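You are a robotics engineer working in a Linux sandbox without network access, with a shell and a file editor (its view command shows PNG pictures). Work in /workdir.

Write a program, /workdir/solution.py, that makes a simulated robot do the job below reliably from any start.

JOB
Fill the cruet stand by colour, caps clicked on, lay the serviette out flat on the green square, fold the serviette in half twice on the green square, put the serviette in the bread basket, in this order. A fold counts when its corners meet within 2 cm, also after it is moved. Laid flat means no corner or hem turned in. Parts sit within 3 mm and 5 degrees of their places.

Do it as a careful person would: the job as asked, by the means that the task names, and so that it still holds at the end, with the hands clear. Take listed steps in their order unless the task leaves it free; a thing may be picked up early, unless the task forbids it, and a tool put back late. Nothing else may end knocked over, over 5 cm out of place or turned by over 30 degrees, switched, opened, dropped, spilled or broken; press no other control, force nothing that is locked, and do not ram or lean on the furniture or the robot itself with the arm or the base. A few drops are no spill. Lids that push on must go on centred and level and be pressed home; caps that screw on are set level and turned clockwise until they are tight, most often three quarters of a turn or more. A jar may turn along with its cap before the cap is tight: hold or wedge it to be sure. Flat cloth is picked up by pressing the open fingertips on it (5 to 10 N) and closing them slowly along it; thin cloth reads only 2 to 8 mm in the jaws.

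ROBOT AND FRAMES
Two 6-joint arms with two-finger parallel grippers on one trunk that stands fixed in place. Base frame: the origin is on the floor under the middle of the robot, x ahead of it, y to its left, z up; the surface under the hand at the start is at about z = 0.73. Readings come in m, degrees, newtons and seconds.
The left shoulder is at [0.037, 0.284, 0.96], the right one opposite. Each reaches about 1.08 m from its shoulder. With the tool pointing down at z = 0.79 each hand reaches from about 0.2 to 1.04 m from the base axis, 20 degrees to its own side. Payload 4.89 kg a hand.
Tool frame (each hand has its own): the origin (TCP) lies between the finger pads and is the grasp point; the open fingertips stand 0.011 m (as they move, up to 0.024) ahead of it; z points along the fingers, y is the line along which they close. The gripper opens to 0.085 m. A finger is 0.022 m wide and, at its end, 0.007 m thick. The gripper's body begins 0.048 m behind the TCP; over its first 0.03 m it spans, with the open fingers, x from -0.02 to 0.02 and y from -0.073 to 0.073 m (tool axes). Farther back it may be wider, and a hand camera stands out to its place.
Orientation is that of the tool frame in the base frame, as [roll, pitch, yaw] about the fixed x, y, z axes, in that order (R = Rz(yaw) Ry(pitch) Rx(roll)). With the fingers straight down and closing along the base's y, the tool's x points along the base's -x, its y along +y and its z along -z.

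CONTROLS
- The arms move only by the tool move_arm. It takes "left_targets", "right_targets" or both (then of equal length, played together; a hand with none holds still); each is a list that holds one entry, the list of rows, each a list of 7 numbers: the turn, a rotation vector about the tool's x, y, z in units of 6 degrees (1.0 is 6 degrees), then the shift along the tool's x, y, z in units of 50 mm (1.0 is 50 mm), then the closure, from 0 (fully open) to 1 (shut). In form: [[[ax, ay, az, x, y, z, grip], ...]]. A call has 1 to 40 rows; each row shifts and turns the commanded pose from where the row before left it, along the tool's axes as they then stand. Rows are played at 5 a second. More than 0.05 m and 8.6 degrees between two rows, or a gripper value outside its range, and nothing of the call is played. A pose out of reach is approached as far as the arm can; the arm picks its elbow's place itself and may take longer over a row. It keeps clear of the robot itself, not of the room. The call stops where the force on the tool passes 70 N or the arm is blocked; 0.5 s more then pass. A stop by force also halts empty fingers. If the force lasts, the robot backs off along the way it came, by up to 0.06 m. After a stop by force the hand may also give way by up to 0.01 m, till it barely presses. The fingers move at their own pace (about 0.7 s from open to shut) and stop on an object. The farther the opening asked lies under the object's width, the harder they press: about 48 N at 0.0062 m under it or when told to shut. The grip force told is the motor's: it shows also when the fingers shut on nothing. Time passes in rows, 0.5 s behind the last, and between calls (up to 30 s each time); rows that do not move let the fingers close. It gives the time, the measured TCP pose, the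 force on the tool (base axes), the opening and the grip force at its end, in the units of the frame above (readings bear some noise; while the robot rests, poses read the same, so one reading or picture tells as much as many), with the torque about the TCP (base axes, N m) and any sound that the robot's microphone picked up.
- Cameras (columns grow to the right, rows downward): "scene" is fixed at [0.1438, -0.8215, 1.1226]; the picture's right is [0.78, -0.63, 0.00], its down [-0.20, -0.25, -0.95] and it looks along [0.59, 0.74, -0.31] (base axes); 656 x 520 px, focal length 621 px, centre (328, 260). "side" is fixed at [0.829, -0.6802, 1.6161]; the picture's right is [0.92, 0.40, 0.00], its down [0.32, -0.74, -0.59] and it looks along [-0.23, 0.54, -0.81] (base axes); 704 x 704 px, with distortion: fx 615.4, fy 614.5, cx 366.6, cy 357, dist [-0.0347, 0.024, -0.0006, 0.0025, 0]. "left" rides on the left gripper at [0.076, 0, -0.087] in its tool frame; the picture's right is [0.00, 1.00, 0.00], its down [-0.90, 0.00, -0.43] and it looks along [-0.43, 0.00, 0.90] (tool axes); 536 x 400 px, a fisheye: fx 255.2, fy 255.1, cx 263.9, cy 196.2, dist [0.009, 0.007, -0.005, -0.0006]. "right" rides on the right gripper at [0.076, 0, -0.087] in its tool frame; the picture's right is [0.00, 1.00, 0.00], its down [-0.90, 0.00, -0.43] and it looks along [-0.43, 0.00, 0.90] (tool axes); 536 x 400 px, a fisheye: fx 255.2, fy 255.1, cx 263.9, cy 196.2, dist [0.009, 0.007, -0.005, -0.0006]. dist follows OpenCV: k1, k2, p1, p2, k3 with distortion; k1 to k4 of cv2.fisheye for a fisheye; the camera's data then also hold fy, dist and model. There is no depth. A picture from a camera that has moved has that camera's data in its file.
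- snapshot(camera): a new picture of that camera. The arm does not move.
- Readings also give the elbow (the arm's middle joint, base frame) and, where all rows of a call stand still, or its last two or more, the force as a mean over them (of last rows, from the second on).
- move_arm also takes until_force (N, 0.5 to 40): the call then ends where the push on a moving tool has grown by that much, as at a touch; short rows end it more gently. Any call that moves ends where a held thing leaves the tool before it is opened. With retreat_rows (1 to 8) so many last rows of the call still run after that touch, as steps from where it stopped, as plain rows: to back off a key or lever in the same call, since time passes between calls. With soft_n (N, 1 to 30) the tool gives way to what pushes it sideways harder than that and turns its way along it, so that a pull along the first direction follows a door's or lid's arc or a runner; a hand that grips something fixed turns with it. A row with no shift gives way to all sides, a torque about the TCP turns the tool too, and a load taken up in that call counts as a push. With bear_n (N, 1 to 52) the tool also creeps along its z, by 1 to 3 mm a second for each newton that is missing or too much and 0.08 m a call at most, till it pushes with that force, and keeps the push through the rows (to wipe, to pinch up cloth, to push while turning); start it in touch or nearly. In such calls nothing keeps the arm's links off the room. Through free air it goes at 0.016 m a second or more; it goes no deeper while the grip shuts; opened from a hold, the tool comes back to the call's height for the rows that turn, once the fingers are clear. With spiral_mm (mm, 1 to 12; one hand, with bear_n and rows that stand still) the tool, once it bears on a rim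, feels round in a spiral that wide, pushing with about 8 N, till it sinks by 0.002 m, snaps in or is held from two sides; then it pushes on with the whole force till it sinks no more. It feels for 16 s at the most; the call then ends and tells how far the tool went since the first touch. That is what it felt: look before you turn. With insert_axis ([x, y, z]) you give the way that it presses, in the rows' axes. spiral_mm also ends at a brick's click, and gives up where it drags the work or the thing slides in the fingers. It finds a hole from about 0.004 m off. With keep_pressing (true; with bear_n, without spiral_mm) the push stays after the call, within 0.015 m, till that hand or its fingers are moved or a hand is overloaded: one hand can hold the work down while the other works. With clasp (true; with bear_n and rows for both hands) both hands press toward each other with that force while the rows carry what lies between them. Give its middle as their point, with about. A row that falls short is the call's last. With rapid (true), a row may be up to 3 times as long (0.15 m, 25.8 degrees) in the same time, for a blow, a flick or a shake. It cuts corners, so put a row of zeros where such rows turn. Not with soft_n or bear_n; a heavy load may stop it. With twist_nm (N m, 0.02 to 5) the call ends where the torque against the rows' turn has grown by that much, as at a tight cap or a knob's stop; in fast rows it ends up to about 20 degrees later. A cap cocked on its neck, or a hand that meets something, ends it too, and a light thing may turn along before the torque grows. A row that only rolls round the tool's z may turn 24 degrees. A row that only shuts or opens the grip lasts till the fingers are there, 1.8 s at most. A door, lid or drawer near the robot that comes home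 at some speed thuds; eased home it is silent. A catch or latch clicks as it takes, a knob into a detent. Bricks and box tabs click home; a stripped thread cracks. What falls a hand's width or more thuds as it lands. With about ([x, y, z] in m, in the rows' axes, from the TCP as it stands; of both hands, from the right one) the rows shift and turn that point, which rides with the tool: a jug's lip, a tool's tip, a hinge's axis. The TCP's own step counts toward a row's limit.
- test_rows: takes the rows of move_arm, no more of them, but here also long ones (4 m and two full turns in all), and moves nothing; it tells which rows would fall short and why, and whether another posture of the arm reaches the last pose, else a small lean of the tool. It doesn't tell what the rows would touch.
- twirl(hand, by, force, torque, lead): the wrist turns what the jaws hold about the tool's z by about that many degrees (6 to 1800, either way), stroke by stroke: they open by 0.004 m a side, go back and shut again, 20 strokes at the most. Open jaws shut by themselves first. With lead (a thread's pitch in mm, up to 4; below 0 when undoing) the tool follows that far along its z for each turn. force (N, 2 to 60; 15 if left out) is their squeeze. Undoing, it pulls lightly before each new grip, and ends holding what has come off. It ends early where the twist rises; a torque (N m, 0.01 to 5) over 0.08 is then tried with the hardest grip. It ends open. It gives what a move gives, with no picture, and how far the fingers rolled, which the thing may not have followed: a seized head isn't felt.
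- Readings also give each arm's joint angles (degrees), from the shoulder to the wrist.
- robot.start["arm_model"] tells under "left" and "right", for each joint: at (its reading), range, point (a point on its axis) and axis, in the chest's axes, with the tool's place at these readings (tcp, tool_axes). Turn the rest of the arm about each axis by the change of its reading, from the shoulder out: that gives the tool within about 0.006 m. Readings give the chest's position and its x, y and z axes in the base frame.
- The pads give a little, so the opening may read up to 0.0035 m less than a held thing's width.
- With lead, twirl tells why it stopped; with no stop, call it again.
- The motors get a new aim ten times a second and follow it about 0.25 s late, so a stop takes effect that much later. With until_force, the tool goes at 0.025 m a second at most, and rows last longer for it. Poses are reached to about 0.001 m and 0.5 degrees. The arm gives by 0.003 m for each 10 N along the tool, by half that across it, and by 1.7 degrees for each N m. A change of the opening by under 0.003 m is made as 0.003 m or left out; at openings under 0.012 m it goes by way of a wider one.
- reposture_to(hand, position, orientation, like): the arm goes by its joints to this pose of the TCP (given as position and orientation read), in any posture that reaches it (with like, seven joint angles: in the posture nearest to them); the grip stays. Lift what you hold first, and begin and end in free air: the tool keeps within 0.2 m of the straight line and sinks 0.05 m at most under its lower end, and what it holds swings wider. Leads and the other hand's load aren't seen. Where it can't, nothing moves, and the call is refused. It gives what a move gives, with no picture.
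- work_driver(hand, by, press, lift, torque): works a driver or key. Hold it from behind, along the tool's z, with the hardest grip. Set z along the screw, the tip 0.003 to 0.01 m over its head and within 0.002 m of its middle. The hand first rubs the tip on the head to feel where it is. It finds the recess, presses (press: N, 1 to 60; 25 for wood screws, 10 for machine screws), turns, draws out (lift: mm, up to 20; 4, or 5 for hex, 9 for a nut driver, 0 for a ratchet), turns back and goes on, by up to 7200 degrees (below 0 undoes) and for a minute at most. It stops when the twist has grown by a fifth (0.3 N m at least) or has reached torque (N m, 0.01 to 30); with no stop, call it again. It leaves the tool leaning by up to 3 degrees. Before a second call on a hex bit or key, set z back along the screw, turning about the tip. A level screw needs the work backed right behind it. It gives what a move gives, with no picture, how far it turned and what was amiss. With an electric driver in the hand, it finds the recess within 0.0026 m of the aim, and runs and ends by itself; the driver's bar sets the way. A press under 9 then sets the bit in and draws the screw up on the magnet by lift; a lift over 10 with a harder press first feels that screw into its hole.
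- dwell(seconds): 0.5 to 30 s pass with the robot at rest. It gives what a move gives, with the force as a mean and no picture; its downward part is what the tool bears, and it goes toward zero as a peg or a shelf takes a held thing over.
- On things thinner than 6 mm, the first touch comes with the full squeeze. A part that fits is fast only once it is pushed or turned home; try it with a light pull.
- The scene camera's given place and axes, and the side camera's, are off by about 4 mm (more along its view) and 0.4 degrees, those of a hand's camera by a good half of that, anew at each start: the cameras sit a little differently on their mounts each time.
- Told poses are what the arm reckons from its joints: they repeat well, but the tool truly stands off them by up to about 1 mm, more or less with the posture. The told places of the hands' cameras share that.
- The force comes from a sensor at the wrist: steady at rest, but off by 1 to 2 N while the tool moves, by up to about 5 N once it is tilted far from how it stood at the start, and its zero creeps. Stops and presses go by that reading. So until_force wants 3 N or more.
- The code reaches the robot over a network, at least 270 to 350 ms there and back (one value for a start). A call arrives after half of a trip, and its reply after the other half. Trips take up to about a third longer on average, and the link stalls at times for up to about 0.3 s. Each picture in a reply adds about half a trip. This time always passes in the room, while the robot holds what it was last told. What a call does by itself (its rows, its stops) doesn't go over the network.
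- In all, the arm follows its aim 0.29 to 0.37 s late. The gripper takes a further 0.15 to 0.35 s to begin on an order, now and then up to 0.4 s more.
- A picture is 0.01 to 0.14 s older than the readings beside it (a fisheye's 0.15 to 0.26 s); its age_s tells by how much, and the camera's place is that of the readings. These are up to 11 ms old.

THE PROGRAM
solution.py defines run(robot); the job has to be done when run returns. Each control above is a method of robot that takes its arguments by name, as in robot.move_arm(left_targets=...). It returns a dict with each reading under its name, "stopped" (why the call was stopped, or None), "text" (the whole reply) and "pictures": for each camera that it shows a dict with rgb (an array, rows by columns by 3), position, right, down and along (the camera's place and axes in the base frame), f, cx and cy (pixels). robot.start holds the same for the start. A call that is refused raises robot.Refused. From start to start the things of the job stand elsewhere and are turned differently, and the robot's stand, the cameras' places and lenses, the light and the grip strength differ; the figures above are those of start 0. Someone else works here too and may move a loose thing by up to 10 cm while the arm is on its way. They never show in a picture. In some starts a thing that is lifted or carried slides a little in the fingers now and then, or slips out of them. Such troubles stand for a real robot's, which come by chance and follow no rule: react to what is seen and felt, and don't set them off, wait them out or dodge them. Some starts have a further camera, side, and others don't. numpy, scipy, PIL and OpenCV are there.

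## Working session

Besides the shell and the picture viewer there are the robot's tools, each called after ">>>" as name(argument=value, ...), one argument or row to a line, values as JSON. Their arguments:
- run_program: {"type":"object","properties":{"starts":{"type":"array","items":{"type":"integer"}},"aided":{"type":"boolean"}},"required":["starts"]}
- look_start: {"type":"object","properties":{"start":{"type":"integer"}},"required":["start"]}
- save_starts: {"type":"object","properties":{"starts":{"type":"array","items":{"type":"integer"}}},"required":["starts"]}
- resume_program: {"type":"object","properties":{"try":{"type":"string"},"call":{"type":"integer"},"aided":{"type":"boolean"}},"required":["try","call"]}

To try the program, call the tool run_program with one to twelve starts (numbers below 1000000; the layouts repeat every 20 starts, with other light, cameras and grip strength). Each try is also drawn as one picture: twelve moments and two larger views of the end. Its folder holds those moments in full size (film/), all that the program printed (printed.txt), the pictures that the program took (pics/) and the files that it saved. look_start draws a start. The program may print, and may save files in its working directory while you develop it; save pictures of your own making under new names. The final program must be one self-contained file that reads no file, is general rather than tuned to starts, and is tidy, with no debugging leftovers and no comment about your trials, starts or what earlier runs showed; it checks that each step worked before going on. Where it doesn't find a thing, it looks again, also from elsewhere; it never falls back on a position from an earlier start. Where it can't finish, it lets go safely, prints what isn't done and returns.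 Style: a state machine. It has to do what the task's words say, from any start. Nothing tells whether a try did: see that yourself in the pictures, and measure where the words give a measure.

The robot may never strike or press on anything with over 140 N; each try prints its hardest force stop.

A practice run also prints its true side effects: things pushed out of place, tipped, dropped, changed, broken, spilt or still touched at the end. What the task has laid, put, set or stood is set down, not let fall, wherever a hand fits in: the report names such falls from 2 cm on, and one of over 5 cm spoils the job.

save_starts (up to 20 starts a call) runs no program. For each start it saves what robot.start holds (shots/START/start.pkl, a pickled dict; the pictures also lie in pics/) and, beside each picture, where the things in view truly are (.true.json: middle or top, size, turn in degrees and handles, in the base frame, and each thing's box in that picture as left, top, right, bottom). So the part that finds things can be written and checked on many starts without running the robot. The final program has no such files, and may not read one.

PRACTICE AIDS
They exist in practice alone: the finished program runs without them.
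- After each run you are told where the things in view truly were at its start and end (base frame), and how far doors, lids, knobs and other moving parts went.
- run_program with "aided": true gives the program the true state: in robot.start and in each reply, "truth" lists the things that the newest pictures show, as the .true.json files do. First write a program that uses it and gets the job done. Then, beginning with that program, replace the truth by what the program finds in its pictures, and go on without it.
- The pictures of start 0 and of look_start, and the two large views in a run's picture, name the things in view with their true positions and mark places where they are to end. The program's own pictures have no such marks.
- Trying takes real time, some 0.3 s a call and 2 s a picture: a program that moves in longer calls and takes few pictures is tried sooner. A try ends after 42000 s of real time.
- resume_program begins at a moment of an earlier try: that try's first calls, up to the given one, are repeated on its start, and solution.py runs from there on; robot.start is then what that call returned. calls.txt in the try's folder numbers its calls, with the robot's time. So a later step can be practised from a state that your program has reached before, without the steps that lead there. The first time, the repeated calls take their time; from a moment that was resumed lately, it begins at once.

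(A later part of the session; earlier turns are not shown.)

```bash
cd /workdir; ls; ls runs/021_start28; cat runs/021_start28/log.txt | cut -c1-400 | tail -60; cat dev/lab5.py; cat dev/e11.py
```

```text
dev
log.txt
pics
runs
shots
solution.py
start0
calls.txt
film
film.png
log.txt
pics
printed.txt
shot_01.png
shot_02.png
shot_03.png
shot_04.png
shot_05.png
solution.py
start [[448,453,1],[449,163,1],[742,160,1],[741,452,1]] top 0.736 [0.0853, 0.0399]
#1 t15 c86.7 mv   L[0.4876, 0.4329, 0.7837] F[0.1, 0.2, 0.6] w0.0 R[0.4911, 0.1832, 0.7845] F[0.5, 0.4, 0.3] w0.0
#2 t23 c88.0 mv   L[0.4881, 0.4339, 0.7585] F[0.2, 0.3, 0.6] w0.0 R[0.4892, 0.1832, 0.7576] F[0.0, 0.4, -0.3] w0.0
#3 t38 c89.8 mv {'bear_n': 6}  L[0.4875, 0.4336, 0.7551] F[-0.2, 0.0, 1.0] w0.0 R[0.4894, 0.1834, 0.7541] F[-1.3, -1.2, 9.8] w0.0
#4 t60 c91.5 mv {'bear_n': 6}  L[0.4878, 0.4333, 0.7549] F[-0.2, 0.2, 1.7] w0.0 R[0.4894, 0.1833, 0.7542] F[0.2, 1.5, 4.9] w0.0
#5 t84 c93.2 mv {'bear_n': 6}  L[0.4877, 0.4333, 0.755] F[0.9, 0.3, 1.6] w0.0 R[0.4895, 0.1833, 0.7542] F[-0.6, 0.9, 6.5] w0.0
#6 t124 c96.0 mv {'bear_n': 6}  L[0.3909, 0.4243, 0.7547] F[1.4, 0.2, 5.3] w0.0 R[0.3914, 0.176, 0.7543] F[2.0, 0.4, 5.7] w0.0
#7 t142 c97.3 mv   L[0.3899, 0.4243, 0.7937] F[0.0, 0.2, 0.1] w0.0 R[0.3897, 0.1751, 0.7909] F[0.2, 1.0, -0.6] w0.0
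at edge [[357,444,-11],[353,156,-7],[647,153,1],[644,444,1]] top 0.735 [0.0, 0.0]
#8 t144 c97.3 test_rows   every row is in reach
left 20 65 every row is in reach
#9 t145 c97.3 test_rows   every row is in reach
right 20 65 every row is in reach
#10 t173 c104.8 mv   L[0.3362, 0.4771, 0.7349] F[1.9, 1.9, 0.2] w0.0556 R[0.336, 0.1237, 0.7353] F[1.7, -0.5, -1.1] w0.0552
#11 t183 c107.2 mv  stopped in row 3 (right hand): the arm was blocked (forearm on something outside); the commanded pose is now the measured one L[0.3437, 0.4554, 0.7352] F[2.0, 1.6, 0.1] w0.0556 R[0.3296, 0.1421, 0.7335] F[1.7, -0.7, -1.2] w0.0552 the right forearm leant on something, up to 60 N hardest press of base, trunk or arm so far: 53 N stops so far: 1
around [[357,444,-11],[353,156,-7],[647,153,1],[644,444,1]] top 0.735 [0.0556, 0.0552]
#12 t186 c107.2 snapshot {'camera': 'left'} 
#13 t189 c107.2 snapshot {'camera': 'right'} 
#14 t208 c110.3 mv  stopped in row 2 (right hand): the arm was blocked (forearm on something outside); the commanded pose is now the measured one L[0.3472, 0.4461, 0.7348] F[1.3, 1.6, 0.3] w0.0155 R[0.3257, 0.1497, 0.7327] F[1.5, -0.6, -1.4] w0.0151 the right forearm leant on something, up to 70 N hardest press of base, trunk or arm so far: 69 N stops so far: 2
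shut [[359,440,-7],[353,156,-7],[647,153,1],[644,444,1]] top 0.736 [0.0155, 0.0151]
#15 t234 c112.5 mv  stopped in row 4 (right hand): the arm was blocked (forearm on something outside); the commanded pose is now the measured one L[0.3484, 0.4451, 0.7492] F[1.6, 1.7, 0.5] w0.0017 R[0.329, 0.1547, 0.7516] F[1.6, -1.4, -1.4] w0.0017 the right forearm leant on something, up to 44 N hardest press of base, trunk or arm so far: 69 N stops so far: 3
stopped in row 4 (right hand): the arm was blocked (forearm on something outside); the commanded pose is now the measured one
apex [[358,438,14],[345,160,17],[638,146,1],[643,438,1]] top 0.747 [0.0017, 0.0017]
#16 t256 c114.3 mv  stopped in row 4 (right hand): the arm was blocked; the commanded pose is now the measured one L[0.3689, 0.4458, 0.7501] F[-0.5, 4.5, 6.2] w0.0017 R[0.3438, 0.1562, 0.7518] F[2.3, -1.1, -1.8] w0.0231 the right forearm leant on something, up to 61 N hardest press of base, trunk or arm so far: 69 N stops so far: 4
stopped in row 4 (right hand): the arm was blocked; the commanded pose is now the measured one
down [[378,439,14],[344,163,8],[638,146,1],[643,438,1]] top 0.744 [0.0017, 0.0231]
#17 t261 c114.3 snapshot {'camera': 'left'} 
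#18 t267 c114.3 snapshot {'camera': 'right'} 
#19 t288 c117.0 mv   L[0.3686, 0.446, 0.7536] F[2.6, 1.6, 1.8] w0.0111 R[0.3435, 0.1563, 0.7553] F[1.5, -0.7, -1.4] w0.0124 the right forearm leant on something, up to 5 N hardest press of base, trunk or arm so far: 69 N stops so far: 4
open [[377,441,16],[347,165,16],[638,146,1],[643,438,1]] top 0.746 [0.0111, 0.0124]
#20 t309 c119.1 mv   L[0.382, 0.4837, 0.7935] F[1.5, 1.5, 0.0] w0.0115 R[0.3565, 0.1189, 0.7949] F[1.2, -0.6, -1.5] w0.0124 hardest press of base, trunk or arm so far: 69 N stops so far: 4
left [[360,444,-4],[352,159,-18],[638,146,1],[643,438,1]] top 0.737 [0.0115, 0.0124]
#21 t326 c124.0 mv   R[0.4802, -0.3799, 1.06] F[0.2, 0.9, 0.0] w0.0399 hardest press of base, trunk or arm so far: 69 N stops so far: 4
#22 t337 c127.8 mv   L[0.5925, 0.2962, 0.9649] F[0.0, 0.0, -0.1] w0.0853 hardest press of base, trunk or arm so far: 69 N stops so far: 4
#23 t340 c127.8 snapshot {'camera': 'left'} 
end [[360,444,-4],[352,159,-18],[638,146,1],[643,438,1]] top 0.737 [0.0853, 0.0399]


def corners(r): return str((np.array(r.truth['serviette']['own_corners'])*1e3-[0,0,730]).round().astype(int).tolist()).replace(' ','')+f" top {r.truth['serviette']['top_z']}"
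def true_corners(r): return np.array(r.truth['serviette']['own_corners'])
def shot(r,cam,tag,centre=None,half=0.1,scale=4):
    p=r.snapshot(camera=cam)['pictures'][cam]; im=np.ascontiguousarray(p['rgb'][:,:,::-1]); shot.k=getattr(shot,'k',0)+1
    if cam in HANDS: im=cv2.resize(im[90:370,110:420],None,fx=1.5,fy=1.5,interpolation=cv2.INTER_CUBIC)
    else:
        d=np.asarray(centre)-p['position']; u=p['f']*(d@p['right'])/(d@p['along'])+p['cx']; v=p['f']*(d@p['down'])/(d@p['along'])+p['cy']
        im=cv2.resize(cv2.getRectSubPix(im,(155,140),(float(u),float(v))),None,fx=3,fy=3,interpolation=cv2.INTER_CUBIC)
    cv2.putText(im,f'{cam} {tag}',(5,25),0,0.8,(0,0,255),2); cv2.imwrite(f'shot_{shot.k:02d}.png',im)
def setup(robot):
    r=Spy(robot); arms=Arms(r); eyes=Eyes(arms); S=Serviette(arms,eyes)
    g=r.truth.get('green square')
    if g: S.green=Square(g['top'][:2],0,(0.38,0.38)); S.table_edge=-0.226
    return r,arms,eyes,S
def ph(r,arms,t): say(t,corners(r),[arms.width(h) for h in HANDS])
def flip(r,arms,S,kinds,way=-1,beta=40,low=0.01,high=0.07,over=0.0,slack=0.003,pics=True):
    F=S.fingers; C=true_corners(r)[:,:2]; c=C.mean(0); o=np.argsort(C[:,0]*way); go=np.array([way,0.0])
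    src=dict(zip(HANDS,sorted(o[:2],key=lambda i:-C[i,1]))); dst=dict(zip(HANDS,sorted(o[2:],key=lambda i:-C[i,1])))
    grips,drifts,legs,ends={},{},{},{}
    for h in HANDS:
        kind,D,w=kinds[h]; tip=C[src[h]]; side=np.array([0,-SIGN[h]]); inward=unit(go+side); in2=unit(-go+side)
        if kind=='X': m=tip+D*inward; n0,n1=-inward,in2; spot=m-w/2*inward; drift=w/2*inward; y0=wrap(bearing(n0)+90,180)
        if kind=='P': m=tip+D*go+0.012*side; n0=n1=-go; spot=m-w/2*go; drift=w/2*go; y0=-90*SIGN[h]
        if kind=='D': m=spot=tip+D*inward; n0,n1=-inward,in2; drift=np.zeros(2); y0=wrap(bearing(n0),180)
        if kind=='T': m=tip+D*side+0.008*go; n0=n1=-go; spot=m-w/2*side; drift=w/2*side; y0=0
        y1=y0+wrap(bearing(n1)-bearing(n0)); off=m-tip; end=C[dst[h]]+over*go+off*[-1,1]+slack*side; R=abs(end[0]-m[0])
        grips[h]=F.pose(h,spot,0,y0,opening=w,level=True); drifts[h]=drift
        P=lambda s,z:F.pose(h,m+s*(end-m),z,y0+s*(y1-y0),n1*beta*min(s*1.2,1))
        legs[h]=[P(0.03,0.02),P(high/R,high),P(1-(high-low)*0.8/R,high),P(1,low)]; ends[h]=(C[dst[h]]+over*go)
    say('can',arms.can_go(**{h:[grips[h]]+legs[h] for h in HANDS}),{h:(src[h],(ends[h]*1e3).round().tolist()) for h in HANDS})
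    F.approach(grips)
    for h in HANDS:
        try: F.pinch(h,grips[h],8,drifts[h],0)
        except Slipped: say('pinch stopped')
    ph(r,arms,'pinched')
    say(arms.move({h:legs[h][:3] for h in HANDS},0.022)); ph(r,arms,'apex')
    say(arms.move({h:legs[h][3:] for h in HANDS},0.022)); ph(r,arms,'down')
    if pics: [shot(r,h,'down') for h in HANDS]
    arms.move({h:arms.aim[h].spread(0.022) for h in HANDS}); ph(r,arms,'open')
    arms.move({h:[arms.aim[h].shifted(at(0.015*go,0.008)),arms.aim[h].shifted(at(0.035*go,0.04))] for h in HANDS},0.015); ph(r,arms,'left')
    if pics: [shot(r,h,'left') for h in HANDS]

def top(r,eyes,S,tag='top'):
    c=true_corners(r)[:,:2].mean(0); v=eyes.look('left',c+[0.03,0],0.33); pl=Plan(v,c+[0.04,0],0.21,cell=0.0009); im=np.clip(pl.rgb,0,255).astype(np.uint8)[::-1,::-1,::-1].copy(); shot.k=getattr(shot,'k',0)+1
    cv2.putText(im,tag,(5,25),0,0.8,(0,0,255),2); cv2.imwrite(f'shot_{shot.k:02d}.png',im)
def nib(point,yaw,lean,opening):
    pose=Pose(np.zeros(3),yaw,tuple(lean),opening); return pose.shifted(np.asarray(point)-SHUT_TIP*pose.axes[:,2])
def probe_edge(r,arms,S,y):
    F=S.fingers; x=S.green.point(S.table_edge,0)[0]
    p=F.pose('right',np.array([x-0.035,y]),-0.008,0)
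    arms.move({'right':arms.over('right',p)}); st=arms.move({'right':p.shifted([0.04,0,0])},0.004,until_force=4)
    e=arms.measured('right').tip[0]+0.011; say('edge',round(e,4),'expected',round(x,4),arms.force('right')); arms.move({'right':[p,p.raised(0.1)]}); return e
def to_edge(r,arms,S,pairs,xe,hang,y,inset=0.04):
    """pairs: tip of near-left, near-right corners"""
    F=S.fingers; a=unit(pairs['left']-pairs['right']); n=-across(a); half=gap(*pairs.values())/2; tracks={}
    for h in HANDS:
        st=pairs[h]+inset*n-SIGN[h]*0.02*a; en=np.array([xe-hang+inset,y+SIGN[h]*(half-0.02)])
        crowd=np.clip((0.2-2*(half-0.02))*200,0,20)
        tracks[h]=[F.pose(h,xy,0,0,(0,-SIGN[h]*crowd)) for xy in(st,en)]
    F.slide(tracks,0.012)
def face_plan(h,src,dst,xe,psi,lam,lam2=50,depth=0.02,g=0.0145,low=0.012,high=0.06,over=0.0,slack=0.0015,opening=0.055,sink=0.005,hang=None):
    s=SIGN[h]; u1=heading(-s*(90-psi)); u2=heading(-s*(90+psi))
    y1=bearing(u1)+90; y2=y1+s*(180-2*psi)
    m=np.array([xe-g,src[1]-s*depth]); off=m-(src if hang is None else np.array([xe-hang,src[1]])); end=dst+off*[-1,1]+[over,-s*slack]; R=end[0]-m[0]
    grip=nib(at(m,TABLE-sink),y1,lam*u1,opening); pre=grip.shifted(at(-0.035*u1,0))
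    def P(t,z):
        k=np.clip((t-0.05)/0.85,0,1); return nib(at(m+t*(end-m),TABLE+z),y1+k*(y2-y1),(lam+k*(lam2-lam))*heading(bearing(u1)+k*wrap(bearing(u2)-bearing(u1))),0)
    return pre,grip,[P(0.0,0.012),P(0.05,0.028),P(high/R,high),P(0.5,high),P(1-(high-low)*0.8/R,high),P(1,low)],u2
def face_fold(r,arms,S,src,dst,xe,pics=True,angles=((20,65),(12,65),(12,58),(6,58),(12,50),(6,50)),**k):
    F=S.fingers; pre,grips,legs,outs={},{},{},{}
    for h in HANDS:
        for psi,lam in angles:
            pre[h],grips[h],legs[h],outs[h]=face_plan(h,src[h],dst[h],xe,psi,lam,**k)
            t=r.test_rows(**arms.targets(arms.paths({h:arms.over(h,pre[h])+[grips[h]]+legs[h]},0.15,40)))['text']
            say(h,psi,lam,t[:150].replace('\n',' '))
            if 'fall short' not in t: break
    if arms.move({h:arms.over(h,pre[h]) for h in HANDS}): say('pre',arms.reply['text'][:300]); return
    arms.move(grips,0.015); ph(r,arms,'around')
    if pics: [shot(r,h,'around') for h in HANDS]
    arms.move({h:[grips[h].opened(0.015),grips[h].opened(0),grips[h].opened(0)] for h in HANDS},rows=2); ph(r,arms,'shut')
    say(arms.move({h:legs[h][:-1] for h in HANDS},0.022)); ph(r,arms,'apex')
    say(arms.move({h:legs[h][-1:] for h in HANDS},0.022)); ph(r,arms,'down')
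    if pics: [shot(r,h,'down') for h in HANDS]
    arms.move({h:arms.aim[h].opened(0.012).raised(0.003) for h in HANDS}); ph(r,arms,'open')
    arms.move({h:[arms.aim[h].shifted(at(-0.03*outs[h],0.004)),arms.aim[h].shifted(at(-0.04*outs[h],0.04))] for h in HANDS},0.015); ph(r,arms,'left')
def near_far(r):
    C=true_corners(r)[:,:2]; o=np.argsort(C[:,0])
    return [dict(zip(HANDS,sorted(C[k],key=lambda q:-q[1]))) for k in(o[:2],o[2:])]
def run(robot):
    r,arms,eyes,S=setup(robot); ph(r,arms,'start'); xe=0.37
    to_edge(r,arms,S,near_far(r)[0],xe,0.02,S.green.centre[1]-0.0); ph(r,arms,'at edge')
    src,dst=near_far(r)
    face_fold(r,arms,S,src,dst,xe,hang=xe-(dst['left'][0]+dst['right'][0])/2+0.293)
    top(r,eyes,S); ph(r,arms,'end')
```

```bash
cd /workdir; cat dev/p0_head.py dev/p1_motion.py
```

```text
import itertools
from dataclasses import dataclass, replace

import cv2
import numpy as np
from scipy import ndimage
from scipy.optimize import least_squares
from scipy.spatial.transform import Rotation

TABLE = 0.73
HANDS = ("left", "right")
UP = np.array([0.0, 0.0, 1.0])


class Stuck(Exception):
    """A step that can't be finished."""


def unit(v):
    v = np.asarray(v, float)
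    return v / max(np.linalg.norm(v), 1e-9)


def heading(degrees):
    return np.array([np.cos(np.radians(degrees)), np.sin(np.radians(degrees))])


def bearing(v):
    return float(np.degrees(np.arctan2(v[1], v[0])))


def wrap(degrees, period=360.0):
    return (degrees + period / 2) % period - period / 2


def across(v):
    """The vector turned a quarter turn anticlockwise."""
    return np.array([-v[1], v[0]])


def at(xy, z):
    return np.array([xy[0], xy[1], z], float)


def other(hand):
    return "right" if hand == "left" else "left"


def gap(a, b):
    return float(np.linalg.norm(np.asarray(a)[:2] - np.asarray(b)[:2]))


# ---------------------------------------------------------------- arms

FULL_OPEN = 0.085
SHUT_TIP = 0.024            # the shut fingertips stand this far ahead of the TCP
LINK = 0.057                # the fingers swing on links this long
ARM_REACH = 0.805           # shoulder to first wrist joint, elbow a little bent
TRAVEL = TABLE + 0.15       # fingertips at this height pass over everything on the table
OUT_OF_REACH = "out of reach"
GIVE = 0.00045              # m that the aim lies beyond the tool for each N of push


@dataclass(frozen=True)
class Pose:
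    """A hand's pose: fingers down, turned by yaw, then pointing lean degrees towards x and y."""
    p: np.ndarray
    yaw: float = 0.0
    lean: tuple = (0.0, 0.0)
    opening: float = FULL_OPEN

    @property
    def axes(self):
        tilt = Rotation.from_rotvec([self.lean[1], -self.lean[0], 0], degrees=True)
        return (tilt * Rotation.from_euler("yz", [180, self.yaw], degrees=True)).as_matrix()

    @property
    def tip(self):
        """The point midway between the fingertips, at the height of their lowest edge."""
        axes, half = self.axes, self.opening / 2
        ahead = SHUT_TIP - LINK + np.sqrt(LINK ** 2 - (half - 0.005) ** 2)
        return self.p + ahead * axes[:, 2] - (0.011 * abs(axes[2, 0]) + (half + 0.007) * abs(axes[2, 1])) * UP

    def tip_at(self, point):
        return replace(self, p=self.p + point - self.tip)

    def shifted(self, by):
        return replace(self, p=self.p + by)

    def raised(self, by):
        return self.shifted(by * UP)

    def to(self, xy, z):
        return replace(self, p=at(xy, z))

    def opened(self, opening):
        return replace(self, opening=opening)

    def spread(self, opening):
        """Another opening, with the fingertips kept at their height."""
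        return self.opened(opening).tip_at(self.tip)

    def blend(self, other, s):
        mix = lambda a, b: np.asarray(a) * (1 - s) + np.asarray(b) * s
        return Pose(mix(self.p, other.p), float(mix(self.yaw, other.yaw)),
                    tuple(mix(self.lean, other.lean)), float(mix(self.opening, other.opening)))


class Arms:
    """Keeps the commanded poses and turns waypoints into rows."""

    def __init__(self, robot):
        self.robot = robot
        self.reply = robot.start
        chest = np.array(robot.start["chest position"])
        self.base = {h: chest + robot.start["arm_model"][h]["point"][0] for h in HANDS}
        self.aim = {}
        for h in HANDS:
            holding = robot.start[h + "_grip_force"] > 5
            self.aim[h] = Pose(np.zeros(3), opening=0.0 if holding else min(self.width(h), FULL_OPEN))
            self.aim[h] = self.measured(h)

    def width(self, hand):
        return self.reply[hand + "_grip_width"]

    def force(self, hand):
        return np.array(self.reply[hand + "_ft_force"])

    def measured(self, hand):
        axes = Rotation.from_euler("xyz", self.reply[hand + "_orientation"], degrees=True).as_matrix()
        lean = unit(axes[:2, 2]) * np.degrees(np.arccos(np.clip(-axes[2, 2], -1, 1)))
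        upright = Rotation.from_rotvec([-lean[1], lean[0], 0], degrees=True).as_matrix() @ axes
        aim = self.aim[hand]
        yaw = aim.yaw + wrap(bearing(-upright[:2, 0]) - aim.yaw)
        return Pose(np.array(self.reply[hand + "_position"]), yaw, tuple(lean), aim.opening)

    def wrist(self, hand, pose):
        """The arm's bearing, its first wrist joint and that joint's distance from the shoulder."""
        z = pose.axes[:, 2]
        centre = pose.p - 0.242 * z - self.base[hand]
        side = 1 if hand == "left" else -1
        turn = bearing(centre) + side * np.degrees(np.arcsin(min(0.134 / np.hypot(*centre[:2]), 1)))
        out = at(heading(turn), 0)
        radial = out @ centre * out + centre[2] * UP - 0.1 * unit(-z[2] * out + z @ out * UP)
        return turn, self.base[hand] + radial, float(np.linalg.norm(radial))

    def reaches(self, hand, pose):
        turn, _, stretch = self.wrist(hand, pose)
        return 0.2 < stretch < ARM_REACH and abs(pose.yaw - turn) < 160

    def within_reach(self, hand, pose, way=None):
        """The pose with the least added lean (along way, else away from the base) that the arm reaches."""
        way = unit((pose.p - self.base[hand])[:2] if way is None else way)
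        for extra in range(0, 46, 2):
            leaning = replace(pose, lean=tuple(np.array(pose.lean) + extra * way)).tip_at(pose.tip)
            if self.wrist(hand, leaning)[2] < ARM_REACH:
                break
        return leaning

    def paths(self, legs, step, turn, rows=1):
        """For each hand the poses, row by row, that lead through its waypoints in step with the other's."""
        legs = {h: list(v) if isinstance(v, (list, tuple)) else [v] for h, v in legs.items()}
        paths = {h: [self.aim[h]] for h in legs}
        for i in range(max(map(len, legs.values()))):
            ends = {h: (paths[h][-1], v[min(i, len(v) - 1)]) for h, v in legs.items()}
            count = max(max(rows, np.linalg.norm(b.p - a.p) / step, np.hypot(b.yaw - a.yaw, gap(b.lean, a.lean)) / turn)
                        for a, b in ends.values())
            count = int(np.ceil(count - 1e-6))
            for h, (a, b) in ends.items():
                paths[h] += [a.blend(b, (k + 1) / count) for k in range(count)]
        return paths

    def targets(self, paths):
        return {h + "_targets": [[self.row(a, b) for a, b in zip(path, path[1:])]] for h, path in paths.items()}

    def can_go(self, **legs):
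        """Whether the arms get through these waypoints without meeting their limits or the robot."""
        if not all(self.reaches(h, pose) for h, poses in legs.items() for pose in poses):
            return False
        paths = {h: path[:41] for h, path in self.paths(legs, 0.15, 40).items()}
        return "fall short" not in self.robot.test_rows(**self.targets(paths))["text"]

    def move(self, legs, step=0.045, rows=1, **options):
        """Moves each hand in legs through its pose or list of poses; returns why it stopped, or None."""
        paths = self.paths(legs, step, 8.0, rows)
        while True:
            pieces = {h: path[:41] for h, path in paths.items()}
            self.reply = self.robot.move_arm(**self.targets(pieces), **options)
            for h, path in pieces.items():
                self.settle(h, path, options)
            rest = {h: path[41:] for h, path in paths.items()}
            if self.reply["stopped"] or not any(rest.values()):
                return self.reply["stopped"] or (OUT_OF_REACH if OUT_OF_REACH in self.reply["text"] else None)
            paths = self.paths(rest, 0.049, 8.5)

    @staticmethod
    def row(a, b):
        turn = Rotation.from_matrix(a.axes.T @ b.axes).as_rotvec(degrees=True) / 6
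        shift = a.axes.T @ (b.p - a.p) / 0.05
        return [*map(float, turn), *map(float, shift), float(np.clip(1 - b.opening / FULL_OPEN, 0, 1))]

    def settle(self, hand, path, options):
        """Works out where the commanded pose lies after a call."""
        aim = self.aim[hand] = path[-1]
        now = self.measured(hand)
        if self.reply["stopped"]:
            nearest = min(reversed(path), key=lambda pose: np.linalg.norm(pose.p - now.p))
            self.aim[hand] = now.opened(nearest.opening)
        elif f"{hand} hand {OUT_OF_REACH}" in self.reply["text"]:
            self.aim[hand] = now
        elif "bear_n" in options:
            z = aim.axes[:, 2]
            self.aim[hand] = aim.shifted(((now.p - aim.p) @ z - GIVE * (self.force(hand) @ z)) * z)
        elif np.linalg.norm(self.force(hand)) < 3:
            askew = np.hypot(now.yaw - aim.yaw, gap(now.lean, aim.lean)) > 0.5
            self.aim[hand] = now if askew else replace(aim, p=now.p)

    def heard(self):
        return str(self.reply.get("heard") or "")

    def rise(self, hands, by, step=0.03):
        return self.move({h: self.aim[h].raised(by) for h in hands}, step)

    def over(self, hand, pose):
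        """The waypoints that lead up, across above everything on the table, and down to the pose."""
        aim = self.aim[hand]
        lifted = lambda q: q.raised(max(TRAVEL - q.tip[2], 0))
        return [lifted(aim), self.within_reach(hand, lifted(pose)), pose]

    def parked(self, hand):
        side = 1 if hand == "left" else -1
        return Pose(at(self.base[hand][:2] + [0.42, 0.12 + 0.08 * side], TABLE + 0.33), -45.0 * side, opening=0.04)

    def park(self, hand):
        if np.linalg.norm(self.aim[hand].p - self.parked(hand).p) > 0.02:
            self.move({hand: self.over(hand, self.parked(hand))})
```

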